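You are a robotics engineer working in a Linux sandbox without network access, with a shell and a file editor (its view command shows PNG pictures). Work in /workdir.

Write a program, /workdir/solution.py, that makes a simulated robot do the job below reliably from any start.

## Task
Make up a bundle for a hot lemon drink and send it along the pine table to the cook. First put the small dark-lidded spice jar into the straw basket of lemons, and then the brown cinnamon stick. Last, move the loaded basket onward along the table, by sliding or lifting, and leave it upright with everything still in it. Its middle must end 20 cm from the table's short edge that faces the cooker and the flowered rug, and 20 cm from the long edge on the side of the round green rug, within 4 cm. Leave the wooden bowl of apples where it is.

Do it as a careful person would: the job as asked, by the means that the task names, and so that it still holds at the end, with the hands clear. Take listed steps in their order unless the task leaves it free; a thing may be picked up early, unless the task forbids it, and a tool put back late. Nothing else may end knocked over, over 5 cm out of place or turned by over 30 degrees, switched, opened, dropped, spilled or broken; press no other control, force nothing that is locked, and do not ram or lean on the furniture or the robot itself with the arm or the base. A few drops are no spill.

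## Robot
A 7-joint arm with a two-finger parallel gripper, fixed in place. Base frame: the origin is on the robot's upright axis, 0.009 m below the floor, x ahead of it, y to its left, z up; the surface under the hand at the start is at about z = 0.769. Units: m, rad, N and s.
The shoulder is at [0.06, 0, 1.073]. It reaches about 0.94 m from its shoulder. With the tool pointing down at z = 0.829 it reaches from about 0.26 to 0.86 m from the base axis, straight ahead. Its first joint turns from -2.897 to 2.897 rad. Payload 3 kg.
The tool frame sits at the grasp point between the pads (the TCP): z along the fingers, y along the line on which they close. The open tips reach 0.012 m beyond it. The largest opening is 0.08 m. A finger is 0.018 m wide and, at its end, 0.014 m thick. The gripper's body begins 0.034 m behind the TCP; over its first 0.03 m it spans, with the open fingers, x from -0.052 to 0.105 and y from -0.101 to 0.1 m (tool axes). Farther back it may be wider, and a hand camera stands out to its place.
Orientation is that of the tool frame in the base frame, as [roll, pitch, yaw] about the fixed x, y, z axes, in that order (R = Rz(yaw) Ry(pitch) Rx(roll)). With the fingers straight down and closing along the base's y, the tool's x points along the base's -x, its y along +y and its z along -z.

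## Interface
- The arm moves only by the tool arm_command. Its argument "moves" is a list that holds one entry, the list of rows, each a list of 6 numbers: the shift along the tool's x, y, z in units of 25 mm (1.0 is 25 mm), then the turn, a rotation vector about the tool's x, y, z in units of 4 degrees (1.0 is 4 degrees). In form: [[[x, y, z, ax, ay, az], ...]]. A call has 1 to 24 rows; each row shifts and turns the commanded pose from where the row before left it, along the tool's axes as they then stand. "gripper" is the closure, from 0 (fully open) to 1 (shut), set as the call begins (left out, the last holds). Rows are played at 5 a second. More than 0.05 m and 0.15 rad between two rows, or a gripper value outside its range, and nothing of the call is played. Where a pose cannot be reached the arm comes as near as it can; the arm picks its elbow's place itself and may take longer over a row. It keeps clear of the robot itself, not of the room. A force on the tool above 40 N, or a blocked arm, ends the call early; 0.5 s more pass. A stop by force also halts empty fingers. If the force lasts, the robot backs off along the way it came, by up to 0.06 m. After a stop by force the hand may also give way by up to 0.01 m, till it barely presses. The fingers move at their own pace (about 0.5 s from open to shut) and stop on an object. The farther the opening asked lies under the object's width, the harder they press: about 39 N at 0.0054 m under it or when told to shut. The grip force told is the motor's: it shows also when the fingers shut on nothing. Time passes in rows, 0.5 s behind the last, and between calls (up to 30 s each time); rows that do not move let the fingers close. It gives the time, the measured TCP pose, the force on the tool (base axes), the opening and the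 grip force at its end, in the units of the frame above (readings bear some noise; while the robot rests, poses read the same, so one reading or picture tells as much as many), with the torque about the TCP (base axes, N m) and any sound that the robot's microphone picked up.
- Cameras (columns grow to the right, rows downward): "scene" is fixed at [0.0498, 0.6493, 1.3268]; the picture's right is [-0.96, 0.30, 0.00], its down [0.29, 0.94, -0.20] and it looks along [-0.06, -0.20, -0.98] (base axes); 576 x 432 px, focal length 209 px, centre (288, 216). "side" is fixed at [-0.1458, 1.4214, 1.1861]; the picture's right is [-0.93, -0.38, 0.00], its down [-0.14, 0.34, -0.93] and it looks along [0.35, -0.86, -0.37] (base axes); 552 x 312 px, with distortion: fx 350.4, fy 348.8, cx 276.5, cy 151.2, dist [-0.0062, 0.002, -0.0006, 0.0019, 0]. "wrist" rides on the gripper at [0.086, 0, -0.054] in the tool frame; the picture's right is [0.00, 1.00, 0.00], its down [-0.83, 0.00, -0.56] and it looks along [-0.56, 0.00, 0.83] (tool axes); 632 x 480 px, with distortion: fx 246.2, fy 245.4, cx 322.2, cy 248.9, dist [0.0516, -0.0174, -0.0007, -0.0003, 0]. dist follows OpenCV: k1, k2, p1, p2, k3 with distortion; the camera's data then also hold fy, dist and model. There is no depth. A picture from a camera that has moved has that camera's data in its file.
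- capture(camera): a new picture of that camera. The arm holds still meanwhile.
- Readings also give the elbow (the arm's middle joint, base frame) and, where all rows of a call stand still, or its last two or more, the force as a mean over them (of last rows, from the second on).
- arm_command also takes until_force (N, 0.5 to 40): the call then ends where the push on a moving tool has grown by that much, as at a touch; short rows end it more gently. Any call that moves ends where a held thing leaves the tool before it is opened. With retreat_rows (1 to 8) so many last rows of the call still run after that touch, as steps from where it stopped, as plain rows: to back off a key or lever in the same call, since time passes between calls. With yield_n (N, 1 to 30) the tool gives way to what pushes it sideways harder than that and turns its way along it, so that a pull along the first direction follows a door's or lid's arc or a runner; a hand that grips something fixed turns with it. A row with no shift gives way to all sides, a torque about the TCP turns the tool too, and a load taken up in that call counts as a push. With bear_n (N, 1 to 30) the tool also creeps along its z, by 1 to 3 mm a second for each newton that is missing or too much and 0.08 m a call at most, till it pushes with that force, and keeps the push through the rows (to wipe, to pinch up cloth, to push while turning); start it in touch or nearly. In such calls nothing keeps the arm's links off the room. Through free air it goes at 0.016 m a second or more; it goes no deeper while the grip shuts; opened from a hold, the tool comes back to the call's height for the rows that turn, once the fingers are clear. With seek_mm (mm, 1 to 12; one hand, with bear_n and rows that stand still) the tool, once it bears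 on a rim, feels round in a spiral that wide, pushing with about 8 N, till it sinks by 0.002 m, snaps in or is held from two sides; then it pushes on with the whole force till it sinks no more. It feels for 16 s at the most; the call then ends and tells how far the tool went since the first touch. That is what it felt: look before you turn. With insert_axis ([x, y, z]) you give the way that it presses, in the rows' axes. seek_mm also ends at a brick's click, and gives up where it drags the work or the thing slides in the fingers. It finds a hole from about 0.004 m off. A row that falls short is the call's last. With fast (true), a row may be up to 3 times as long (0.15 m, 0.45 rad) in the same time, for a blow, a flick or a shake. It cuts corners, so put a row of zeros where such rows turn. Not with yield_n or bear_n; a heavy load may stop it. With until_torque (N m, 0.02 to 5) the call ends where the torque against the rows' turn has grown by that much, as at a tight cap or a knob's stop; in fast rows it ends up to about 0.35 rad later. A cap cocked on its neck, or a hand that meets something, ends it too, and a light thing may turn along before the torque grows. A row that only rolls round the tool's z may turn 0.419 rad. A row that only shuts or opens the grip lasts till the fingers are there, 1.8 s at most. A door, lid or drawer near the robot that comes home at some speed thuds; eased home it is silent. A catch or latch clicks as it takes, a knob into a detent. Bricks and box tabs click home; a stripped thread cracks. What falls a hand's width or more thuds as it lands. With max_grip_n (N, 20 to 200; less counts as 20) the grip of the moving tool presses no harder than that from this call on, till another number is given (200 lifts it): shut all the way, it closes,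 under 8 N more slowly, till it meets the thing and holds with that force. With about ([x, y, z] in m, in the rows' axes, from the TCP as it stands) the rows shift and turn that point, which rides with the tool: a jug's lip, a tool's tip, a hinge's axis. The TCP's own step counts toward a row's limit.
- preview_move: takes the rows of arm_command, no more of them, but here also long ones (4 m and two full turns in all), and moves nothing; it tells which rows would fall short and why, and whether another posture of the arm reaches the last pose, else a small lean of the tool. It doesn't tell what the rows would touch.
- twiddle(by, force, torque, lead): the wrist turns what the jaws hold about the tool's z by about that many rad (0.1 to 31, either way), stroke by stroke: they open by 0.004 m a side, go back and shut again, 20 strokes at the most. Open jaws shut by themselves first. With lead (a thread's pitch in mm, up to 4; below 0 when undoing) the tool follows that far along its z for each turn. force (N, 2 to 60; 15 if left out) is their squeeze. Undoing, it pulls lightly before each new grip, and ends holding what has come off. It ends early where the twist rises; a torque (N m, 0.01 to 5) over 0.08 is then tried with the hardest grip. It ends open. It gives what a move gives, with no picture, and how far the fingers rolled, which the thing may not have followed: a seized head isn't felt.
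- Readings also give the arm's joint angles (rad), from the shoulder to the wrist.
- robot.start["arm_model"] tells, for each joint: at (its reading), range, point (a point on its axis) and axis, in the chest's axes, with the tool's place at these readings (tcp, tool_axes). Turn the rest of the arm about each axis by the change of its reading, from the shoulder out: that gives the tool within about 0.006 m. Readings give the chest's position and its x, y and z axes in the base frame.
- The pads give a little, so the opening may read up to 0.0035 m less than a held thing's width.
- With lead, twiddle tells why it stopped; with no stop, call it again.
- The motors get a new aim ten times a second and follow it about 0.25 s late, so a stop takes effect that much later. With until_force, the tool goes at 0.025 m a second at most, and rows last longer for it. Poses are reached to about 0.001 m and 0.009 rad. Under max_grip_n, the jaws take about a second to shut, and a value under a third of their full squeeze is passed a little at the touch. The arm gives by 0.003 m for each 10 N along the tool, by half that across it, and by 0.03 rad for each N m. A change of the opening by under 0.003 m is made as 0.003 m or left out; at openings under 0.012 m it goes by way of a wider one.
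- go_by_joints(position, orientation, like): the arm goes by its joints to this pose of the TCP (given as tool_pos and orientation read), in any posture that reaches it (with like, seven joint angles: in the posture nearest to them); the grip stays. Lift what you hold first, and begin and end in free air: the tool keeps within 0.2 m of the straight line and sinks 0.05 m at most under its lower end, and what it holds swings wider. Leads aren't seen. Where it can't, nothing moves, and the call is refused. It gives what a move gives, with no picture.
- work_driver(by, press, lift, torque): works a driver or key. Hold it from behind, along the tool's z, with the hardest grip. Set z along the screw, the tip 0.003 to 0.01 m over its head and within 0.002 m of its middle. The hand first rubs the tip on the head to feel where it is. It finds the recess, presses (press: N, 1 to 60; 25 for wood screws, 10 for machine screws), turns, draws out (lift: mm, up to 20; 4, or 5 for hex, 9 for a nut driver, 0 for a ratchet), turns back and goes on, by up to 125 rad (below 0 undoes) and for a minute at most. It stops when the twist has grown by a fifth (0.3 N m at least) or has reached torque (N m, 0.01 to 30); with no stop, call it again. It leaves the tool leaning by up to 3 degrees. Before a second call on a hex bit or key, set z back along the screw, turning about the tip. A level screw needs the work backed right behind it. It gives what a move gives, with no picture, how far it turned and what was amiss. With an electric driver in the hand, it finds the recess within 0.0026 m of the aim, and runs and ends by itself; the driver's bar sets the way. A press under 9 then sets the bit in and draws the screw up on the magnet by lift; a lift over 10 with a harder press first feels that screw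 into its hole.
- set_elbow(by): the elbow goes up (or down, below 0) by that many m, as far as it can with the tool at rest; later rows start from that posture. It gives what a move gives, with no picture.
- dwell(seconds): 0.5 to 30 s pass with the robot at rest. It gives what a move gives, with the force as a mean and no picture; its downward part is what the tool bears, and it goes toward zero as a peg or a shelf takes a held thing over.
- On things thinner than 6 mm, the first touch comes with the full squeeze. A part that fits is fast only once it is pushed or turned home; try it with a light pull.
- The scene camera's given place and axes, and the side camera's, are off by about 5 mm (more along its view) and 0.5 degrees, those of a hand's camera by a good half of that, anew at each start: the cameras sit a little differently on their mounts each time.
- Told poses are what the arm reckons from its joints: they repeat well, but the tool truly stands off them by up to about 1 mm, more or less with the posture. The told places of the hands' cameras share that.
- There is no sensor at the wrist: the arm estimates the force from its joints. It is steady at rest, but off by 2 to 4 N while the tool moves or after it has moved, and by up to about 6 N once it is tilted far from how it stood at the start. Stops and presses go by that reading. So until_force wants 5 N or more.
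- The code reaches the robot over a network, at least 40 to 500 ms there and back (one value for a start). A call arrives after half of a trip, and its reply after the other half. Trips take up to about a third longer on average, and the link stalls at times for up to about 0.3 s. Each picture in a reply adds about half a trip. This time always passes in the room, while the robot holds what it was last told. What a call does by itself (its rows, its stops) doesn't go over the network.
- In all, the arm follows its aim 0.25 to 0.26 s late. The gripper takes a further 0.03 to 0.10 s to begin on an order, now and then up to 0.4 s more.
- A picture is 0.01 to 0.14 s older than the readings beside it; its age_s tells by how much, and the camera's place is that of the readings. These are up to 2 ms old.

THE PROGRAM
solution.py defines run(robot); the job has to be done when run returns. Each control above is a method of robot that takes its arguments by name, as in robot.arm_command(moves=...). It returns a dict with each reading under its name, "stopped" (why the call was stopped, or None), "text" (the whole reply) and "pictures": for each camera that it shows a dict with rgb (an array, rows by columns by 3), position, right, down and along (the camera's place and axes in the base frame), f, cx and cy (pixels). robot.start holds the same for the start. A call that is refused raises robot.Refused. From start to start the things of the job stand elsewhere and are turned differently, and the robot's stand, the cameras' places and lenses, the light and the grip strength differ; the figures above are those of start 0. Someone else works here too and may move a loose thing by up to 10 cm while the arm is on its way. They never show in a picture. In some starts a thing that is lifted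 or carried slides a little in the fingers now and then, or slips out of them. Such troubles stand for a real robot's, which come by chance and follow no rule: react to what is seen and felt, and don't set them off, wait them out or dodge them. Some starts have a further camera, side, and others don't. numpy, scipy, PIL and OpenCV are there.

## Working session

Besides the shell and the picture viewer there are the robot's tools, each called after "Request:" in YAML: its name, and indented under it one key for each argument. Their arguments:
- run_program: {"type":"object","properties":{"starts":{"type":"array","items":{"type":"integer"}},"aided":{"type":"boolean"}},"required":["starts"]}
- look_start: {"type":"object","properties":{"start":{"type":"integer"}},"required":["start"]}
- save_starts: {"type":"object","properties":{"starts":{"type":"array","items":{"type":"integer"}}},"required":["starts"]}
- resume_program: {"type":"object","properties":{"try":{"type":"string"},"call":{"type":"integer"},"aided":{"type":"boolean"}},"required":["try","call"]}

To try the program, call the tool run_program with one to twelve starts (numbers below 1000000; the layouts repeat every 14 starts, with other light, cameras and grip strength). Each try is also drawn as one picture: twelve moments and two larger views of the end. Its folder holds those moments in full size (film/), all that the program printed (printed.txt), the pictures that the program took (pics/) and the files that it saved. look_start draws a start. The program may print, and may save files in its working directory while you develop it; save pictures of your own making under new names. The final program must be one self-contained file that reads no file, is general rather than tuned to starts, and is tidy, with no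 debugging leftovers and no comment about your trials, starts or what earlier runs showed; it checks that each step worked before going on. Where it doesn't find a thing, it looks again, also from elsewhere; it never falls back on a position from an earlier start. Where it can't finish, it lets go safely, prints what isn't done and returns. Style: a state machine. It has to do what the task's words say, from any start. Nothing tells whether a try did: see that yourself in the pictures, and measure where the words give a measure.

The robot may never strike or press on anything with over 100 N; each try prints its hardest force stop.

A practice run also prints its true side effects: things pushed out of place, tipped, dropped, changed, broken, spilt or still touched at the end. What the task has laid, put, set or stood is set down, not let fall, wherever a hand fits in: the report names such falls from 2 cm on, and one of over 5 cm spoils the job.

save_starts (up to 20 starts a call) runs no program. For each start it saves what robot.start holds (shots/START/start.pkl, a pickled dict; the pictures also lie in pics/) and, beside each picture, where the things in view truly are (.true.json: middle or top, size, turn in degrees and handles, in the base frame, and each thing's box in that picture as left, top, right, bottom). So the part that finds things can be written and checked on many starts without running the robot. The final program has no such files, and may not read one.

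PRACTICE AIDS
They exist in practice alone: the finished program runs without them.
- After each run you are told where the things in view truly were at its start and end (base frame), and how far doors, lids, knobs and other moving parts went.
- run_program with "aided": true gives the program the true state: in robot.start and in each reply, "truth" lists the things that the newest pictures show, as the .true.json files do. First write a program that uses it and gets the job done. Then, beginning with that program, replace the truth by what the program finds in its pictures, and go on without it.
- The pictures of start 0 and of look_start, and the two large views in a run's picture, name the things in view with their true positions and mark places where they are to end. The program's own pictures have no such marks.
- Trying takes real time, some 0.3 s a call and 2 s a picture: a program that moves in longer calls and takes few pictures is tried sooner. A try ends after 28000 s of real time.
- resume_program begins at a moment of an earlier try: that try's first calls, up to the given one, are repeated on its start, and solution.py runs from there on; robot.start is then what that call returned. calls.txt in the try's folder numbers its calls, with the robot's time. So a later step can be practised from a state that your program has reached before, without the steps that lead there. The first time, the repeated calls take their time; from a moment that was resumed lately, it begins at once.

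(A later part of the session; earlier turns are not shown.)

```bash
cd /workdir && cat src/70_arm.py src/60_plans.py
```

```text
# ------------------------------------------------------------------ the arm


class Arm:
    """Moves, grips and pictures. `load` holds the corners of a held thing in the tool's axes."""

    def __init__(self, robot):
        self.robot, self.reading = robot, robot.start
        self.mount = Mount()
        self.load, self.least_opening = [], None
        self.cramped = False

    @property
    def pose(self):
        return Pose.from_reading(self.reading)

    @property
    def opening(self):
        return self.reading["opening"]

    def shot(self):
        return self.robot.capture(camera="wrist")["pictures"]["wrist"], self.pose, self.opening

    def view(self):
        return View(*self.shot(), self.mount, self.load)

    def steps(self, goals, step, turn=0.13):
        """Poses that lead from here through the goals, no more than a step and a turn apart."""
        poses = [self.pose]
        for goal in goals:
            start = poses[-1]
            distance = length(goal.position - start.position)
            count = 1 + int(max(distance / step, start.angle_to(goal) / turn))
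            poses += [start.toward(goal, (i + 1) / count) for i in range(count)]
        return poses[1:]

    def rows(self, poses):
        return [np.concatenate([
            (after.position - before.position) @ before.matrix / 0.025,
            Rotation.from_matrix(before.matrix.T @ after.matrix).as_rotvec() / np.radians(4),
        ]).tolist() for before, after in zip([self.pose, *poses], poses)]

    def reaches(self, goals):
        """Whether the robot itself expects to get through these poses."""
        try:
            reply = self.robot.preview_move(moves=[self.rows(self.steps(goals, 0.15, 0.6))])
        except self.robot.Refused:
            return False
        return "every row is in reach" in reply["text"]

    def command(self, rows, **options):
        """Play rows. True if a touch that was asked for ended them."""
        self.reading = self.robot.arm_command(moves=[rows], **options)
        stopped = self.reading["stopped"] or ""
        if self.least_opening and ("left the tool" in stopped or self.opening < self.least_opening):
            self.load, self.least_opening = [], None
            raise Mishap("the thing slipped out of the fingers")
        if stopped and "as was asked" not in stopped:
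            raise Mishap(stopped)
        return bool(stopped)

    def follow(self, goals, step=BRISK, **options):
        """Go through the poses. True if a touch that was asked for came first."""
        repeated = False
        while goals:
            poses = self.steps(goals, step)
            leg, goals = poses[:24], poses[24:]
            slack = 0.01 + 0.02 * length(leg[-1].position - self.pose.position)
            if self.command(self.rows(leg), **options):
                return True
            miss = length(leg[-1].position - self.pose.position)
            if miss > slack or self.pose.angle_to(leg[-1]) > 0.15:
                if repeated or miss > 0.04:
                    self.cramped = True
                    raise Mishap("the arm fell short of its aim")
                goals, repeated = [leg[-1], *goals], True
        return False

    def uncramp(self):
        """From high over the table, go by the joints into an easy posture."""
        yaw = bearing(self.pose.position)
        pose = Pose(at(SHOULDER[:2] + 0.45 * unit(yaw), SURVEY_Z), yaw)
        self.reading = self.robot.go_by_joints(
            position=pose.position.tolist(),
            orientation=Rotation.from_matrix(pose.matrix).as_euler("xyz").tolist(),
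            like=[yaw, -0.2, 0.0, 2.0, 0.0, 1.3, 0.0])
        self.cramped = False

    def feel(self, goal, step=GUARDED):
        """Go gently to a pose. True if something stops the hand twice in the same place."""
        touched = None
        for _ in range(4):
            if touched:
                self.follow([touched.backed(0.004)])
            if not self.follow([goal], CREEPING if touched else step, until_force=TOUCH_FORCE):
                return False
            if touched and length(touched.position - self.pose.position) < 0.002:
                break
            touched = self.pose
        return True

    def open(self, opening=FULL_OPENING):
        self.load, self.least_opening = [], None
        self.command([[0.0] * 6], gripper=float(np.clip(1 - opening / FULL_OPENING, 0, 1)))

    def shut(self, force, widths, thing=None):
        """Close gently, squeeze, and make sure that the fingers hold something of the right width."""
        before = self.opening
        self.command([[0.0] * 6] * 2, gripper=1.0, max_grip_n=SOFT_GRIP)
        if force > SOFT_GRIP:
            self.command([[0.0] * 6] * 2, gripper=1.0, max_grip_n=force)
        if not widths[0] < self.opening < widths[1]:
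            self.open(before)
            raise Mishap("the fingers didn't shut on the thing")
        self.least_opening = 0.5 * self.opening
        self.load = [(thing.corners() - self.pose.position) @ self.pose.matrix] if thing else []


# ------------------------------------------------------------------ plans


def clearance(pose, opening, bodies):
    """How near the hand comes to the bodies on the last of its way into a pose."""
    parts = np.concatenate([HAND, finger(-1, opening), finger(1, opening)])
    points = np.concatenate([pose.backed(back).place(parts) for back in (0, 0.04, 0.08)])
    return min(body.distance(points).min() for body in bodies)


def ranked(options, bodies):
    """Of (cost, pose, opening), the grasps that are in reach and clear of the bodies, best first."""
    rated = [(clearance(pose, opening, bodies), cost, pose, opening)
             for cost, pose, opening in options if pose.in_reach()]
    rated.sort(key=lambda each: each[1] - min(each[0], 0.012))
    return [(pose, opening) for gap, _, pose, opening in rated if gap > 0.004]


def open_spot(table, bodies):
    """A handy place on the table, as far as may be from its edges and from the bodies."""
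    spots = table.grid(0.02).xy.reshape(-1, 2)
    spots = spots[abs(length(spots - SHOULDER[:2]) - 0.53) < 0.09]
    gaps = [body.distance(at(spots, table.z + 0.02)) for body in bodies]
    return spots[np.min([1.3 * table.margin(spots), *gaps], axis=0).argmax()]


def route(start, goal, table, bowl, width):
    """Points that lead to the goal, `width` clear of the bowl and on the robot's side of it."""
    keep = min(bowl.radius + width, length(goal - bowl.centre))
    side = -np.sign((goal - start) @ table.along)
    points = [start]
    while length(goal - points[-1]) > STEADY and len(points) < 80:
        point = points[-1] + 0.98 * STEADY * unit(heading(goal - points[-1]))
        if length(point - bowl.centre) < keep:
            angle = heading(points[-1] - bowl.centre) + 0.98 * side * STEADY / keep
            point = bowl.centre + keep * unit(angle)
        points.append(point)
    return points[1:] + [goal]


def jar_grasps(jar, table):
    """Grasps of the standing jar, from above."""
    position = at(jar.centre, table.z + JAR_LENGTH - JAR_GRIP)
    if jar.from_end(JAR_GRIP)[2] > position[2] + 0.01:
        position = jar.from_end(JAR_GRIP)
    return [(0.002 * abs(turn) + cost, Pose(position, bearing(position) + turn), opening)
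            for turn in np.radians(np.arange(-90, 181, 15))
            for cost, opening in ((0.0, FULL_OPENING), (0.004, 0.064))]


def fallen_jar_grasps(jar):
    """Grasps across the fallen jar. The more the hand leans to the lid, the better."""
    yaw = heading(jar.axis)
    leaning = Pose(jar.from_end(JAR_GRIP), yaw, min(jar.tilt, np.radians(50)) * unit(yaw))
    level = [Pose(jar.middle + 0.004 * UP, yaw + turn) for turn in (0, np.pi)]
    return [(cost - 0.2 * opening, pose, opening) for opening in (0.076, 0.06)
            for cost, pose in zip((0.0, 0.02, 0.02), [leaning, *level])]


def jar_rests(jar, grasp, spot):
    """Poses that stand the held jar on a point or, from a level grasp, lay it handily there."""
    if grasp.lean.any():
        return [Pose(spot + (JAR_LENGTH - JAR_GRIP) * UP, yaw,
                     (length(grasp.lean) - jar.tilt) * unit(yaw))
                for yaw in bearing(spot) + np.radians([150, 120, 180, -100])]
    yaw = bearing(spot) + grasp.yaw - heading(jar.axis)
    return [Pose(spot + (JAR_RADIUS + 0.004) * UP, yaw + turn) for turn in (0, -0.5, -1.0, 1.0)]


def stick_grasps(stick, table):
    """Grasps near an end, with the rest of the stick ahead. Shutting lines up a skew one."""
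    options = []
    for rod, skew in itertools.product((stick, stick.reversed()), (0, 0.3, -0.3, 0.6, -0.6)):
        point = rod.from_end(STICK_GRIP + 0.005 * abs(skew))
        pose = Pose(point + (STICK_HEIGHT - STICK_RADIUS) * UP, heading(-rod.axis) + skew)
        cost = 0.012 * abs(skew) + 0.0005 * abs(pose.twist) + 0.002 * (table.margin(point[:2]) < 0.02)
        options.append((cost, pose, 0.036 + 0.02 * abs(skew)))
    return options


def rake_holds(rod, lean):
    """Fingertips round the end of a lying thing or behind it: their place, way and opening."""
    for each, skew in itertools.product((rod, rod.reversed()), (0, 0.2, -0.2, 0.4, -0.4)):
        yield each.from_end(0.012)[:2], unit(heading(each.axis) + skew), 2 * rod.radius + RAKE_GAP
    slack = (0.014 + rod.radius + (rod.radius - 0.01) * np.sin(lean)) / np.cos(lean) - rod.radius
    for way in CIRCLE[::2]:
        along, across = abs(way @ rod.axis[:2]), abs(way @ left_of(rod.axis)) + 1e-6
        half = min(rod.span / 2, (0.016 + rod.radius * along) / across)
        back = half * along + rod.radius * across + slack
        yield rod.centre - back * way, way, RAKE_GAP * (1 - along) ** 2


def rake_poses(rod, table, vessels):
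    """Poses that can draw a lying thing into the open; each leans the way that it draws."""
    options = []
    for lean, flip in itertools.product(RAKE_LEANS, (0, np.pi)):
        z = table.z + 0.004 + 0.009 * np.sin(lean)
        for tips, way, opening in rake_holds(rod, lean):
            pose = Pose(at(tips, z), heading(way) + flip, lean * way).backed(TIP)
            spot = at(rod.centre + RAKE_STROKE * way, table.z + 0.04)
            room = min(table.margin(spot[:2]), *(each.distance(spot) for each in vessels))
            if room > 0.03 and pose.place(HAND)[:, 2].min() > table.z + 0.008:
                options.append((0.01 * lean - 0.3 * room - 0.2 * opening, pose, opening))
    return options


def stick_berths(basket, bowl, span):
    """The roomiest poses that lay the stick on the basket's floor, and the room that each has."""
    ahead = np.linspace(0.003 - STICK_GRIP, span - STICK_GRIP - 0.003, 12)
    shape = np.array([[x, 0, STICK_RADIUS] for x in ahead]
                     + [[x, y, 0] for x in (-0.009, 0, 0.009) for y in (-0.021, 0.021)])
    spots = Grid(basket.centre, basket.foot, 0.002).xy.reshape(-1, 2)
    spots = spots[np.argsort(-basket.room(spots))[:1500]]
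    z = basket.z + BASKET_FLOOR + STICK_HEIGHT
    poses, rooms = [], []
    for yaw in np.radians(np.arange(0, 360, 4)):
        outline = shape[:, :2] @ [unit(yaw), left_of(unit(yaw))]
        room = (basket.room(spots[:, None] + outline) - shape[:, 2]).min(axis=1)
        best = Pose(at(spots[room.argmax()], z), yaw)
        if best.in_reach() and clearance(best, STICK_RELEASE, [bowl]) > 0.015:
            order = np.argsort(-room)[:250]
            poses += [Pose(at(spots[i], z), yaw) for i in order]
            rooms += list(room[order])
    if not poses:
        raise Mishap("the hand can't get into the basket")
    order = np.argsort(rooms)[::-1][:6000]
    return [poses[i] for i in order], np.array(rooms)[order]


def gaps_to_jar(poses, span, places):
    """Per berth and place of the standing jar, the gap from the jar to the stick or the hand."""
    offsets = places - np.array([pose.position[:2] for pose in poses])[:, None]
    ways = unit(np.array([pose.yaw for pose in poses]))[:, None]
    ahead = (offsets * ways).sum(axis=-1)
    aside = length(offsets - ahead[..., None] * ways)
    blocks = ((-STICK_GRIP, span - STICK_GRIP, STICK_RADIUS), (-0.028, 0.028, 0.103),
              (-0.107, 0.053, 0.02))
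    return np.min([outside(np.maximum(back - ahead, ahead - front), aside - half)
                   for back, front, half in blocks], axis=0) - JAR_RADIUS


def plan_jar(basket, bowl, span):
    """Where to stand the jar so that the stick fits in too, and the least gap that this leaves."""
    places = Grid(basket.centre, basket.foot, 0.002).xy.reshape(-1, 2)
    room = basket.room(places) - JAR_RADIUS
    order = np.argsort(-room)[:max(1, min(500, (room > 0.002).sum()))]
    poses, rooms = stick_berths(basket, bowl, span)
    gaps = np.minimum(gaps_to_jar(poses, span, places[order]), rooms[:, None]).max(axis=0)
    gaps = np.minimum(gaps, room[order])
    return places[order][gaps.argmax()], gaps.max()


def plan_stick(basket, bowl, span, jar):
    """The pose that lays the stick beside the jar. A lemon may be brushed, the jar may not."""
    poses, rooms = stick_berths(basket, bowl, span)
    places = np.array([jar.from_end(back)[:2] for back in np.linspace(0.01, jar.span - 0.01, 5)])
    gaps = gaps_to_jar(poses, span, places).min(axis=1)
    DEBUG.append(np.minimum(rooms, np.minimum(gaps, 5 * gaps - 0.012)).max())
    return poses[np.minimum(rooms, np.minimum(gaps, 5 * gaps - 0.012)).argmax()]


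def spreading_poses(basket):
    """Poses for the shut fingers between two lemons, the widest gap first."""
    ways = CIRCLE[np.argsort(-basket.room(basket.centre + 0.62 * basket.radius * CIRCLE))]
    return [Pose(at(basket.centre + 0.69 * basket.radius * way, basket.z + LEMON_MIDDLE),
                 heading(-way)) for way in ways
            if basket.from_lemons(basket.centre + 0.69 * basket.radius * way) > 0.008]


def rim_grips(basket, bowl, jar, path, last_grip):
    """Grips on the rim between two lemons, each with the poses that it can slide through.

    A pinch draws the basket a little toward it and turns it square to the fingers. So a grip
    from the same side as the last one is the most exact.
    """
    rated, z = [], basket.z + RIM_HEIGHT - 0.003
    for way, side in itertools.product(CIRCLE, (-np.pi / 2, np.pi / 2)):
        rim = basket.centre + basket.radius * way
        pose = Pose(at(rim - 0.006 * way, z), heading(way) + side, RIM_LEAN * way)
        room = basket.from_lemons(rim - 0.035 * way + np.outer([-0.009, 0.009], left_of(way))).min()
        if room < -0.002 or clearance(pose, RIM_OPENING, [bowl, jar]) < 0.006:
            continue
        slide = list(itertools.takewhile(
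            lambda each: each.in_reach() and bowl.distance(each.place(HAND)).min() > 0.012,
            (pose.shifted(at(point - basket.centre - RIM_DRAW * way, 0)) for point in path)))
        if slide and pose.in_reach():
            worth = len(slide) / len(path) + 40 * min(room, 0.006) + 2 * room
            same = last_grip is not None and np.allclose(pose.lean, last_grip.lean)
            rated.append((worth + 0.15 * same - 0.02 * abs(pose.twist), pose, slide))
    return [each[1:] for each in sorted(rated, key=lambda each: -each[0])]
```

```bash
cd /workdir && sed -n 1,330p src/80_job.py
```

```text
# ------------------------------------------------------------------ the job


class State(Enum):
    SURVEY = auto()
    GAUGE_TABLE = auto()
    TAKE_STOCK = auto()
    MAKE_ROOM = auto()
    FIND_JAR = auto()
    STAND_JAR_UP = auto()
    TAKE_JAR = auto()
    STOW_JAR = auto()
    FIND_STICK = auto()
    TAKE_STICK = auto()
    STOW_STICK = auto()
    SLIDE_BASKET = auto()
    RECOVER = auto()
    DONE = auto()


class Job:
    """The state machine. Each state has a method of its name, which returns the next state."""

    VISITS = {State.SURVEY: 3, State.TAKE_STOCK: 30}
    USUAL_VISITS = 12

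    def __init__(self, robot):
        self.arm = Arm(robot)
        self.visits, self.reseatings = Counter(), Counter()
        self.table = self.goal = self.bowl = self.basket = self.jar = self.stick = None
        self.surveyed, self.rim_grip = False, None
        self.views, self.doubted = [], []

    def run(self):
        state = State.SURVEY
        try:
            while state is not State.DONE:
                state = self.step(state)
        except Stuck as reason:
            self.let_go()
            print(f"Stopped, as {reason}. Not done: {'; '.join(self.undone())}.")
        else:
            print("The jar and the stick are in the basket, which stands "
                  f"{100 * self.off_goal():.1f} cm from the cook's place.")

    def step(self, state):
        self.visits[state] += 1
        if self.visits[state] > self.VISITS.get(state, self.USUAL_VISITS):
            raise Stuck(f"{state.name} was tried too often")
        try:
            return getattr(self, state.name.lower())()
        except (Mishap, self.arm.robot.Refused) as mishap:
            print(f"{state.name}: {mishap}.")
            return State.RECOVER if self.surveyed else State.SURVEY

    def undone(self):
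        steps = [f"putting the {name} into the basket"
                 for name, thing in (("jar", self.jar), ("stick", self.stick))
                 if not (self.basket and self.basket.holds(thing))]
        if not self.basket or self.off_goal() > GOAL_TOLERANCE:
            steps.append("moving the basket to the cook")
        return steps or ["the last check"]

    # States.

    def survey(self):
        """Find the table, the cook's end of it, and roughly what stands on it."""
        turn = (0.0, 0.9, -0.9)[self.visits[State.SURVEY] - 1] or bearing(self.arm.pose.position)
        self.arm.follow([self.arm.pose.at_height(SURVEY_Z)], gripper=0.0)
        shots = []
        for yaw in np.clip(turn, -1.2, 1.2) + np.array([0.45, 0, -0.45]):
            self.arm.follow([Pose(at(SHOULDER[:2] + 0.42 * unit(yaw), SURVEY_Z), yaw)])
            shots.append(self.arm.shot())
        self.arm.mount = find_mount([View(*shot, Mount()) for shot in shots])
        views = [View(*shot, self.arm.mount) for shot in shots]
        table = find_table(views)
        if table is None:
            raise Mishap("the table doesn't show")

        for station, turn in ((-0.4, -1.2), (-0.4, 0), (-0.13, 0), (0.13, 0), (0.4, 0), (0.4, 1.2)):
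            self.arm.follow([Pose(at(table.point(0.05, station), SURVEY_Z), table.angle + turn)])
            views.append(self.arm.view())
        table = find_table(views)
        if table is None or None in table.ends:
            raise Mishap("the table's edges don't show")
        self.table, self.goal = table, find_goal(views, table)
        if self.goal is None:
            raise Mishap("the two rugs don't show")

        middle = table.point(0.35, np.mean(table.ends))
        self.bowl = self.spot_bowl(views) or self.locate("bowl", middle)
        self.basket = self.spot_basket(views) or self.locate("basket", middle)
        self.jar = self.spot_jar(views) or self.locate("jar", middle)
        self.stick = self.spot_stick(views[4:8]) or self.locate("stick", middle)
        return State.GAUGE_TABLE

    def gauge_table(self):
        """Measure the top's height exactly, from close views of an open place."""
        spot = open_spot(self.table, [self.bowl, self.basket, self.jar, self.stick])
        pose = Pose(at(spot, self.table.z + GAUGE_LOOK), bearing(spot))
        self.travel(pose)
        views = []
        for shift in (-0.04, 0, 0.04):
            self.arm.follow([pose.shifted(at(shift * self.table.across, 0))])
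            views.append(self.arm.view())
        z = find_height(views, Grid(spot, 0.05, 0.001), self.table.z)
        if abs(z - self.table.z) > 0.011:
            raise Mishap("the table's height is in doubt")
        self.table.z = z
        self.bowl = self.locate("bowl", self.bowl.centre, FAR_LOOK)
        self.surveyed = True
        return State.TAKE_STOCK

    def take_stock(self):
        """Look into the basket and pick the first step that isn't done."""
        self.basket = self.locate("basket", self.basket.centre)
        jar = self.spot_jar(self.views)
        if not self.basket.holds(jar):
            tight = plan_jar(self.basket, self.bowl, self.stick.span)[1] < 0.002
            return State.MAKE_ROOM if tight and self.visits[State.MAKE_ROOM] < 2 else State.FIND_JAR
        self.jar = jar
        if not self.jar_stowed():
            return State.FIND_JAR
        stick = self.spot_stick(self.views) if self.basket.holds(self.stick) else None
        if not self.basket.holds(stick):
            return State.FIND_STICK
        self.stick = stick
        return self.after_loading() if self.stick_stowed() else State.FIND_STICK

    def make_room(self):
        """Ease two lemons apart, so that both things can be set down on the basket's floor."""
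        pose, _ = self.reachable([(pose, 0.0) for pose in spreading_poses(self.basket)
                                  if clearance(pose, 0.045, [self.bowl, self.jar]) > 0.005])
        if pose is None:
            return State.FIND_JAR
        self.travel(pose.backed(0.06), 0.0)
        if not self.seems_moved(self.basket, basket_stays):
            self.arm.feel(pose)
            self.arm.open(0.028 + 0.008 * self.visits[State.MAKE_ROOM])
            self.arm.open(self.arm.opening - 0.008)
        return State.TAKE_STOCK

    def find_jar(self):
        self.jar = self.locate("jar", self.jar.centre)
        if self.jar_stowed():
            return State.FIND_STICK
        self.reseatings["jar"] += self.basket.holds(self.jar)
        return State.TAKE_JAR if self.jar.tilt < UPRIGHT_TILT else State.STAND_JAR_UP

    def stand_jar_up(self):
        """Set the fallen jar on its foot in an open place, or at least lay it handily there."""
        pose, opening = self.reachable(ranked(fallen_jar_grasps(self.jar), [self.bowl, self.basket]))
        if pose is None:
            self.rake_out(self.jar)
            return State.FIND_JAR
        spot = at(open_spot(self.table, [self.bowl, self.basket, self.stick]), self.table.z)
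        rest = max(jar_rests(self.jar, pose, spot), key=Pose.in_reach)
        if not self.grasp_jar(pose, opening):
            return State.FIND_JAR
        self.carry(rest.shifted(0.04 * UP), self.jar)
        self.set_down(rest, 0.02)
        self.arm.open()
        self.arm.follow([self.arm.pose.backed(0.06)], SLOW)
        return State.TAKE_STOCK

    def take_jar(self):
        grasps = ranked(jar_grasps(self.jar, self.table), [self.bowl])
        pose, opening = self.reachable(grasps)
        if pose is None:
            raise Mishap("the hand can't get at the jar")
        return State.STOW_JAR if self.grasp_jar(pose, opening) else State.FIND_JAR

    def stow_jar(self):
        spot, _ = plan_jar(self.basket, self.bowl, self.stick.span)
        pose = Pose(at(spot, self.table.z + BASKET_FLOOR + JAR_LENGTH - JAR_GRIP), bearing(spot))
        return State.TAKE_STOCK if self.stow(self.jar, pose, 0.058) else State.STOW_JAR

    def find_stick(self):
        self.stick = self.locate("stick", self.stick.centre)
        if self.stick_stowed():
            return self.after_loading()
        self.reseatings["stick"] += self.basket.holds(self.stick)
        return State.TAKE_STICK

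    def take_stick(self):
        grasps = ranked(stick_grasps(self.stick, self.table), [self.bowl, self.basket, self.jar])
        pose, opening = self.reachable(grasps)
        if pose is None:
            self.rake_out(self.stick)
            return State.FIND_STICK
        self.travel(pose.backed(0.03), opening)
        if self.seems_moved(self.stick, stick_stays):
            return State.FIND_STICK
        self.arm.feel(pose)
        if self.seems_moved(self.stick, stick_stays):
            return State.FIND_STICK
        self.arm.shut(SOFT_GRIP, (0.007, 0.018), self.stick)
        return State.STOW_STICK

    def stow_stick(self):
        pose = plan_stick(self.basket, self.bowl, self.stick.span, self.jar)
        return State.TAKE_STOCK if self.stow(self.stick, pose, STICK_RELEASE) else State.STOW_STICK

    def slide_basket(self):
        """Pinch the rim and slide the basket round the bowl, as far as this grip allows."""
        if self.off_goal() > self.basket.radius:
            self.bowl = self.locate("bowl", self.bowl.centre, FAR_LOOK)
        path = route(self.basket.centre, self.goal, self.table, self.bowl, self.basket.radius + 0.015)
        for pose, slide in rim_grips(self.basket, self.bowl, self.jar, path, self.rim_grip)[:12]:
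            if self.arm.reaches(self.way_to(pose) + slide[::-8][::-1]):
                break
        else:
            raise Mishap("no place on the rim is free and in reach")
        self.travel(pose.backed(0.06), RIM_OPENING)
        if self.seems_moved(self.basket, basket_stays):
            return State.TAKE_STOCK
        if self.arm.feel(pose) and length(self.arm.pose.position - pose.position) > 0.008:
            raise Mishap("the fingers don't get down over the rim")
        self.arm.shut(FIRM_GRIP, (0.003, 0.02))
        self.rim_grip = pose
        offset = self.arm.pose.position - pose.position + 0.002 * UP
        try:
            for first in range(0, len(slide), 5):
                self.arm.follow([each.shifted(offset) for each in slide[first:first + 5]], SLOW)
                offset += ARM_GIVE * max(self.arm.reading["force"][2] - 3, 0) * UP
        finally:
            moved = self.arm.pose.position - pose.position
            self.basket.centre, self.stick.middle = self.basket.centre + moved[:2], self.stick.middle + moved
        self.arm.open(RIM_OPENING)
        self.arm.follow([self.arm.pose.backed(0.07)], SLOW)
        return State.TAKE_STOCK

    def recover(self):
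        self.let_go()
        if self.arm.cramped:
            with contextlib.suppress(Mishap):
                self.arm.follow([self.arm.pose.at_height(self.table.z + FAR_LOOK)], STEADY)
            if self.arm.pose.position[2] > self.table.z + TRAVEL_HEIGHT + 0.015:
                self.arm.uncramp()
        return State.TAKE_STOCK

    # Looking.

    def spot_bowl(self, views):
        return find_bowl(views, self.table)

    def spot_basket(self, views):
        return find_basket(views, self.table, self.spot_jar(views))

    def spot_jar(self, views):
        return find_jar(views, self.table)

    def spot_stick(self, views):
        return find_stick(views, self.table, self.basket, [self.bowl, self.jar])

    def look_at(self, spot, height):
        """Two views of a place, from side by side."""
        yaw, z = bearing(spot), self.table.z + height
        farthest = 0.075 + np.sqrt(0.705**2 - (z + 0.207 - SHOULDER[2]) ** 2)
        distance = np.clip(length(spot - SHOULDER[:2]) - 0.1 * height, 0.29, farthest)
        views = []
        for side in (-1, 1):
            xy = SHOULDER[:2] + distance * unit(yaw) + side * 0.18 * height * left_of(unit(yaw))
            self.travel(Pose(at(xy, z), yaw), None if self.arm.load else FULL_OPENING)
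            views.append(self.arm.view())
        return views

    def locate(self, name, spot, close=CLOSE_LOOK):
        """Measure a thing from right above. If it doesn't show, look around and along the table."""
        stations = np.linspace(self.table.ends[0] + 0.2, self.table.ends[1] - 0.2, 4)
        near, far = ([(self.table.point(inset, station), FAR_LOOK) for station in stations]
                     for inset in (0.08, 0.4))
        around = [(spot + 0.12 * way, close) for way in CIRCLE[::12]]
        lookouts = [(spot, FAR_LOOK), *near, *around, *far, (spot, close)]
        height, checked = close, []
        while lookouts and len(checked) < 16:
            self.views = self.look_at(spot, height)
            thing = getattr(self, f"spot_{name}")(self.views)
            if height == close:
                if thing and length(thing.centre - spot) < 0.04:
                    return thing
                checked.append(spot)
            fresh = thing and all(length(thing.centre - each) > 0.02 for each in checked)
            spot, height = (thing.centre, close) if fresh else lookouts.pop(0)
        setattr(self, name, None)
        raise Stuck(f"the {name} is nowhere to be seen")

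    def seems_moved(self, thing, stays):
        """A last look before a touch. It gives way once two fuller looks have proved it wrong."""
        if stays(self.arm.view(), self.table, thing):
            return False
        self.doubted.append(thing.centre)
        return (length(self.doubted - thing.centre) < 0.006).sum() < 3

    def jar_stowed(self):
        """In the basket, and standing on its floor unless the hand has tried that in vain."""
        standing = self.basket.seats(self.jar) and self.jar.tilt < UPRIGHT_TILT
        return standing or (self.basket.holds(self.jar) and self.reseatings["jar"] > 1)

    def stick_stowed(self):
        return self.basket.seats(self.stick) or (self.basket.holds(self.stick)
                                                 and self.reseatings["stick"] > 1)

    def off_goal(self):
        return length(self.basket.centre - self.goal)

    def after_loading(self):
        """Aim well inside the tolerance, but don't fuss over the basket for ever."""
        share = min(0.3 + 0.08 * self.visits[State.SLIDE_BASKET], 0.7)
        return State.DONE if self.off_goal() < share * GOAL_TOLERANCE else State.SLIDE_BASKET

    # Moving.

    def way_to(self, goal):
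        """Up, across over everything on the table, and down."""
        z = self.table.z + TRAVEL_HEIGHT
        return [pose.at_height(z) for pose in (self.arm.pose, goal)
                if pose.position[2] < z - 0.005] + [goal]

    def travel(self, goal, opening=None):
        """Go to a pose; the fingers take their opening once they are above everything."""
        if self.arm.pose.position[2] < self.table.z + TRAVEL_HEIGHT - 0.005:
            self.arm.follow([self.arm.pose.at_height(self.table.z + TRAVEL_HEIGHT)], STEADY)
        if opening is not None and abs(opening - self.arm.opening) > 0.003:
            self.arm.open(opening)
        self.arm.follow(self.way_to(goal))

    def reachable(self, grasps):
        """The first of these poses and openings that the arm can get to, or two Nones."""
        return next(((pose, opening) for pose, opening in grasps[:12]
```

```bash
cd /workdir && sed -n 331,700p src/80_job.py
```

```text
                     if self.arm.reaches(self.way_to(pose.backed(0.04)) + [pose])), (None, None))

    def carry(self, goal, thing=None):
        """Lift the held thing, away from the table's edge, and take it round the bowl."""
        here, z = self.arm.pose, self.table.z + TRAVEL_HEIGHT
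        inward = max(0.08 - self.table.inset(here.position[:2]), 0) * self.table.across
        start = here.shifted(at(inward, 0)).at_height(z)
        path = route(start.position[:2], goal.position[:2], self.table, self.bowl, 0.13)
        across = [replace(start.toward(goal, (i + 1) / len(path)), position=at(point, z))
                  for i, point in enumerate(path)]
        try:
            self.arm.follow([here.shifted(0.01 * UP), start], SLOW)
            self.arm.follow([*across, goal], STEADY)
        finally:
            if thing:
                thing.middle = at(self.arm.pose.position, thing.middle[2])

    def set_down(self, pose, doubt=0.006):
        """Lower the held thing till it rests. Returns how far above the pose that is."""
        if not self.arm.feel(pose.shifted(doubt * UP)):
            self.arm.feel(pose.shifted(-doubt * UP), CREEPING)
        return self.arm.pose.position[2] - pose.position[2]

    def grasp_jar(self, pose, opening):
        """Grip the jar, unless it turns out to have moved."""
        self.travel(pose.backed(0.05), opening)
        if self.seems_moved(self.jar, jar_stays):
            return False
        if self.arm.feel(pose) and length(self.arm.pose.position - pose.position) > 0.008:
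            raise Mishap("the fingers don't get down beside the jar")
        self.arm.shut(FIRM_GRIP, (0.036, 0.052), self.jar)
        return True

    def stow(self, thing, pose, opening):
        """Set the held thing down in the basket. False, and still holding, if it needs a new plan."""
        self.carry(pose.shifted(0.09 * UP), thing)
        patience = 0.02 + 0.005 * (self.visits[State.STOW_JAR] + self.visits[State.STOW_STICK])
        if not self.seems_moved(self.basket, basket_stays) and self.set_down(pose) < patience:
            self.arm.open(opening)
            self.arm.follow([pose.shifted(0.09 * UP)], SLOW)
            return True
        self.basket = self.locate("basket", self.basket.centre)
        self.jar = self.spot_jar(self.views) or self.jar
        return False

    def rake_out(self, rod):
        """Draw a thing that lies too near a vessel to be gripped into the open."""
        vessels = [self.bowl, self.basket]
        pose, opening = self.reachable(ranked(rake_poses(rod, self.table, vessels), vessels))
        if pose is None or self.basket.holds(rod):
            raise Mishap("the hand can't get at the thing")
        self.travel(pose.backed(0.08), opening)
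        self.arm.feel(pose)
        if opening > RAKE_GAP:
            self.arm.shut(SOFT_GRIP, (rod.radius, opening - 0.01))
        stroke = at(RAKE_STROKE * unit(heading(pose.lean)), 0)
        self.arm.follow([self.arm.pose.shifted(stroke)], GUARDED)
        self.arm.open(opening)
        rod.middle = rod.middle + stroke

    def let_go(self):
        """Set a carried thing down in an open place, open the fingers and lift the hand clear."""
        if not self.surveyed:
            return
        with contextlib.suppress(Mishap, self.arm.robot.Refused):
            if self.arm.load:
                things = (self.bowl, self.basket, self.jar, self.stick)
                spot = open_spot(self.table, [thing for thing in things if thing])
                hang = max(self.arm.load[0][:, 2].max(), TIP)
                rest = Pose(at(spot, self.table.z + hang), bearing(spot))
                self.carry(rest.shifted(0.04 * UP))
                self.set_down(rest, 0.02)
        with contextlib.suppress(Mishap, self.arm.robot.Refused):
            if self.arm.least_opening:
                self.arm.open(self.arm.opening + 0.016)
            self.arm.follow([self.arm.pose.backed(0.05)], SLOW)


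def run(robot):
    Job(robot).run()
```

```bash
cd /workdir && cat src/20_view.py src/30_table.py
```

```text
# ------------------------------------------------------------------ pictures


@dataclass
class Mount:
    """Corrections for the wrist camera: of its place, in the tool's axes, and of its colours."""

    offset: np.ndarray = field(default_factory=lambda: np.zeros(3))
    gain: np.ndarray = field(default_factory=lambda: np.ones(3))


class View:
    """A wrist picture with its camera model. `clear` is false where the hand is in the way."""

    def __init__(self, picture, pose, opening, mount, load=()):
        self.pose = pose
        self.position = np.array(picture["position"], float) + pose.matrix @ mount.offset
        self.axes = np.array([picture["right"], picture["down"], picture["along"]], float)
        self.focal = np.array([picture["f"], picture.get("fy", picture["f"])], float)
        self.middle = np.array([picture["cx"], picture["cy"]], float)
        self.dist = np.array(picture.get("dist", np.zeros(5)), float)
        self.rgb = blur(picture["rgb"] * mount.gain, 0.7)
        self.clear = np.ones(self.rgb.shape[:2], bool)
        for part in (finger(-1, opening, 0.003), finger(1, opening, 0.003), PALM, *load):
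            self.clear &= ~self.outline(pose.place(part))

    def project(self, points):
        local = (points - self.position) @ self.axes.T
        flat = local[..., :2] / np.maximum(local[..., 2:], 0.01)
        r2 = np.minimum((flat**2).sum(axis=-1, keepdims=True), 3.0)
        return flat * (1 + self.dist[0] * r2 + self.dist[1] * r2**2) * self.focal + self.middle

    def rays(self, pixels):
        """Directions through the pixels, scaled to a depth of one."""
        seen = ((np.asarray(pixels, float) - self.middle) / self.focal).reshape(-1, 1, 2)
        return at(cv2.undistortPoints(seen, np.eye(3), self.dist)[:, 0], 1.0) @ self.axes

    def spot(self, pixel, z):
        """The point at height z that a pixel shows."""
        ray = self.rays(pixel)[0]
        return self.position + ray * (z - self.position[2]) / min(ray[2], -1e-3)

    def shows(self, point):
        column, row = np.round(self.project(point)).astype(int)
        rows, columns = self.clear.shape
        return 0 <= row < rows and 0 <= column < columns and self.clear[row, column]

    def outline(self, points):
        """The pixels that a convex body with these corners covers."""
        hull = cv2.convexHull(np.round(self.project(points) * 8).astype(np.int32))
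        return cv2.fillConvexPoly(np.zeros(self.clear.shape, np.uint8), hull, 1, shift=3) > 0

    def flatten(self, grid, z, hiding=()):
        """The picture as it falls on the grid at height z, and where nothing hides that plane."""
        clear = self.clear.copy()
        for body in hiding:
            clear &= ~self.outline(np.maximum(body.corners(0.004), [-np.inf, -np.inf, z]))
        pixels = self.project(at(grid.xy, z)).astype(np.float32)
        rgb = cv2.remap(self.rgb, pixels, None, cv2.INTER_LINEAR, borderMode=cv2.BORDER_REPLICATE)
        return rgb, cv2.remap(clear.astype(np.uint8), pixels, None, cv2.INTER_NEAREST) > 0


def redness(rgb):
    return np.log((rgb[..., 0] + 2) / (rgb[..., 1] + 2))


def blueness(rgb):
    return (rgb[..., 2] + 2) / (rgb[..., 1] + 2)


def lightness(rgb):
    return np.log(rgb[..., 1] + 5)


def is_wood(rgb):
    return (redness(rgb) > -0.08) & (redness(rgb) < 0.6) & (blueness(rgb) < 0.88)


def is_teak(rgb):
    return redness(rgb) > 0.56


def is_lemon(rgb):
    return (redness(rgb) < 0.33) & (blueness(rgb) < 0.42) & (rgb[..., 1] > 50)


def is_glint(rgb):
    return (redness(rgb) < 0.06) & (rgb[..., 1] > 110)


def is_lid(rgb):
    return (redness(rgb) < -0.06) & (blueness(rgb) > 0.55) & (rgb[..., 1] < 130)


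def is_rug_green(rgb):
    return (redness(rgb) < 0.13) & (blueness(rgb) < 0.72)


def tidy(mask, size):
    """The mask without specks and threads thinner than `size` cells."""
    disc = cv2.getStructuringElement(cv2.MORPH_ELLIPSE, (size, size))
    return cv2.morphologyEx(mask.astype(np.uint8), cv2.MORPH_OPEN, disc) > 0


def patches(mask, least=1):
    """The connected parts of a mask that have at least so many cells, largest first."""
    labels, _ = ndimage.label(mask)
    sizes = np.bincount(labels.ravel())[1:]
    return [labels == i + 1 for i in np.argsort(-sizes)[:12] if sizes[i] >= least]


def centroid(mask):
    """The middle of a patch in a picture, as column and row."""
    return np.array(ndimage.center_of_mass(mask))[::-1]


def crossing(sightings):
    """The point nearest to the rays through a pixel of each view, and how far they miss it."""
    rays = [view.rays(pixel)[0] for view, pixel in sightings]
    across = np.array([np.eye(3) - np.outer(ray, ray) / (ray @ ray) for ray in rays])
    aside = np.array([each @ view.position for each, (view, _) in zip(across, sightings)])
    point = np.linalg.lstsq(across.sum(axis=0), aside.sum(axis=0), rcond=None)[0]
    return point, np.median(length(across @ point - aside))


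def vote(views, grid, z, test):
    """Per cell, the share of the views that see it in which it passes the colour test."""
    flats = [view.flatten(grid, z) for view in views]
    passed = np.sum([test(rgb) & valid for rgb, valid in flats], axis=0)
    return passed / np.maximum(np.sum([valid for _, valid in flats], axis=0), 1)


def overlay(views, grid, z):
    """The mean of the views on the grid at height z; nan where none shows it."""
    flats = [view.flatten(grid, z) for view in views]
    count = np.sum([valid for _, valid in flats], axis=0)[..., None]
    total = np.sum([rgb * valid[..., None] for rgb, valid in flats], axis=0)
    return np.where(count > 0, total / np.maximum(count, 1), np.nan)


def find_mount(views):
    """Calibrate the camera on the open pads, which are grey and stay dark in all views."""
    view, pose = views[-1], views[-1].pose
    brightest = np.max([each.rgb.max(axis=-1) for each in views], axis=0)
    usual = np.median([each.rgb for each in views], axis=0)
    centres, greys = [], []
    for side in (-0.5, 0.5):
        expected = view.project(pose.place(PADS_MIDDLE + [0, side * PADS_APART, 0]))
        left, top = np.round(expected).astype(int) - 65
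        window = np.s_[top:top + 131, left:left + 131]
        dark = tidy(brightest[window] < 1.35 * blur(brightest[window], 12).min(), 7)
        for pad in patches(dark, 1400)[:1]:
            greys.append(usual[window][pad])
            if pad.sum() < 3400:
                centres.append(centroid(ndimage.binary_fill_holes(pad)) + [left, top])
    mount = Mount()
    if greys:
        grey = np.concatenate(greys)
        lit = grey.sum(axis=1) > np.median(grey.sum(axis=1))
        mount.gain = PAD_GREY / np.median(grey[lit], axis=0)
    if len(centres) == 2:
        rays = view.rays(centres)
        seen = view.position + rays.mean(axis=0) * PADS_APART / length(rays[1] - rays[0])
        mount.offset = PADS_MIDDLE - (seen - pose.position) @ pose.matrix
    return mount


# ------------------------------------------------------------------ the table


@dataclass
class Table:
    """The top: `near` is its long edge along `across`, `ends` its short edges along `along`."""

    z: float
    angle: float
    near: float
    ends: list

    @property
    def across(self):
        return unit(self.angle)

    @property
    def along(self):
        return left_of(self.across)

    def point(self, inset, station):
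        return (self.near + inset) * self.across + station * self.along

    def grid(self, step):
        return Grid(self.point(0.35, np.mean(self.ends)), np.ptp(self.ends) / 2, step, self.angle)

    def inset(self, xy):
        return xy @ self.across - self.near

    def end_margin(self, xy):
        return np.minimum(xy @ self.along - self.ends[0], self.ends[1] - xy @ self.along)

    def margin(self, xy):
        """How far a point lies inside the part of the top that the arm works on."""
        inset = self.inset(xy)
        return np.minimum(np.minimum(inset, 0.75 - inset), self.end_margin(xy))


def agreement(views, grid, z):
    """Per cell, how alike the views' fine patterns are at height z, and how much they differ."""
    total = squares = count = wood = 0.0
    for view in views:
        rgb, valid = view.flatten(grid, z)
        shade = lightness(rgb)
        detail = (masked_blur(shade, valid, 0.7) - masked_blur(shade, valid, 3)) * valid
        total, squares = total + detail, squares + detail**2
        count, wood = count + valid, wood + (is_wood(rgb) & valid)
    shared = count > 1
    power = masked_blur(squares / np.maximum(count, 1), shared, 3)
    common = masked_blur((total**2 - squares) / np.maximum(count * (count - 1), 1), shared, 3)
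    usable = shared & (wood > 0.7 * count)
    difference = np.sqrt(np.maximum(power - common, 0))
    return common / (power + 1e-6) * usable, np.where(usable, difference, 1.0)


def find_height(views, grid, z):
    """The height near z at which the wood grain of all views coincides."""
    for step in (3 * grid.step, 0.5 * grid.step):
        heights = z + step * np.arange(-4, 5)
        scores = [(np.maximum(agreement(views, grid, h)[0], 0) ** 2).sum() for h in heights]
        z = heights[np.argmax(scores)]
    return z


def fit_edge(views, z, middle, outward, half):
    """The straight edge near `middle`: a point on it and its outward angle, or None."""
    run = np.linspace(-half, half, 60)
    offsets, slopes = np.arange(-0.03, 0.051, 0.002), np.arange(-0.09, 0.091, 0.003)
    depth = offsets[:, None, None] + slopes[None, :, None] * run
    normal = unit(outward)
    points = middle + run[:, None] * left_of(normal) + depth[..., None] * normal
    grid = Grid(middle, half + 0.02, 0.002, outward)
    total = count = 0.0
    for view in views:
        rgb, valid = view.flatten(grid, z)
        valid = ndimage.binary_erosion(valid, iterations=4)
        change = ndimage.gaussian_filter(np.log(rgb + 20), (1.5, 3, 0), order=(1, 0, 0))
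        total, count = total + change * valid[..., None], count + valid
    strength = grid.read(length(total) / np.maximum(count, 1), points)
    score = np.sqrt(strength).mean(axis=-1) ** 2
    i, j = np.unravel_index(score.argmax(), score.shape)
    if score[i, j] < max(0.012, 2.5 * np.median(score[:5])):
        return None
    return middle + offsets[i] * normal, outward - np.arctan(slopes[j])


def find_table(views):
    """The table top with the edges that the views show; an unseen short edge is None."""
    centre = np.mean([view.position[:2] + 0.4 * view.axes[2, :2] for view in views], axis=0)
    z = find_height(views, Grid(centre, 0.5, 0.004), ROUGH_TABLE_Z)
    grid = Grid(centre, 0.95, 0.004)
    alike, difference = agreement(views, grid, z)
    sure = alike > 0.5
    if sure.sum() * grid.step**2 < 0.03:
        return None
    parts = patches(tidy(difference < 2 * np.percentile(difference[sure], 40), 7), 300)
    parts = [part for part in parts if alike[part].mean() > 0.3]
    if not parts or parts[0].sum() * grid.step**2 < 0.05:
        return None
    top = np.any([part for part in parts if part.sum() > 0.15 * parts[0].sum()], axis=0)

    # The grain runs along the table, so the shade changes fastest across it.
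    doubled = 0j
    for view in views:
        rgb, valid = view.flatten(grid, z)
        dx, dy = np.gradient(lightness(rgb))
        change = (dx + 1j * dy)[top & ndimage.binary_erosion(valid, iterations=2)]
        doubled += (change**2 / (abs(change) + 1e-6)).sum()
    cells = grid.xy[top]
    angle = np.angle(doubled) / 2
    if cells.mean(axis=0) @ unit(angle) < 0:
        angle += np.pi

    table = Table(z, angle, np.percentile(cells @ unit(angle), 1) - 0.015, [None, None])
    first, last = np.percentile(cells[table.inset(cells) < 0.08] @ table.along, [3, 97])
    middle = table.point(0, (first + last) / 2)
    edge = fit_edge(views, z, middle, angle + np.pi, max((last - first) / 2, 0.1))
    if edge is None:
        return None
    table.angle = wrap(edge[1] + np.pi)
    table.near = edge[0] @ table.across
    stations = cells[table.inset(cells) < 0.25] @ table.along
    for i, (side, share) in enumerate(((-1, 0.3), (1, 99.7))):
        station = np.percentile(stations, share) + side * 0.02
        beyond = at(table.point(0.16, station + side * 0.06), z)
        edge = fit_edge(views, z, table.point(0.16, station), table.angle + side * np.pi / 2, 0.11)
        if edge is not None and sum(view.shows(beyond) for view in views) > 1:
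            table.ends[i] = edge[0] @ table.along
    return table


def find_goal(views, table):
    """Where the basket is to end, judged by the two rugs; None if they don't show."""
    grid = Grid(table.point(-0.3, np.mean(table.ends)), 1.7, 0.008)
    inset, station = table.inset(grid.xy), grid.xy @ table.along
    green = pattern = count = 0.0
    for view in views:
        rgb, valid = view.flatten(grid, 0.0)
        crossing = grid.xy + (view.position[:2] - grid.xy) * table.z / view.position[2]
        valid &= np.minimum(table.inset(crossing), table.end_margin(crossing)) < -0.03
        valid &= table.inset(crossing) < 0.25
        shade = lightness(rgb)
        pattern = pattern + abs(shade - masked_blur(shade, valid, 4)) * valid
        green, count = green + (is_rug_green(blur(rgb, 2)) & valid), count + valid
    seen = count > 0
    green = tidy(green > count / 2, 9)
    flowered = tidy((masked_blur(pattern / np.maximum(count, 1), seen, 5) > 0.11) & seen, 15)
    beyond = flowered & ~green & (inset > -0.2)
    areas = [(beyond & (side * (station - end) > 0.1)).sum() * grid.step**2
             for side, end in zip((-1, 1), table.ends)]
    DEBUG.append((areas,(green & (inset < 0)).sum() * grid.step**2))
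    if (green & (inset < 0)).sum() * grid.step**2 < 0.03 or max(areas) < 0.03 + 2 * min(areas):
        return None
    if areas[1] > areas[0]:
        return table.point(GOAL_INSET, table.ends[1] - GOAL_INSET)
    return table.point(GOAL_INSET, table.ends[0] + GOAL_INSET)
```

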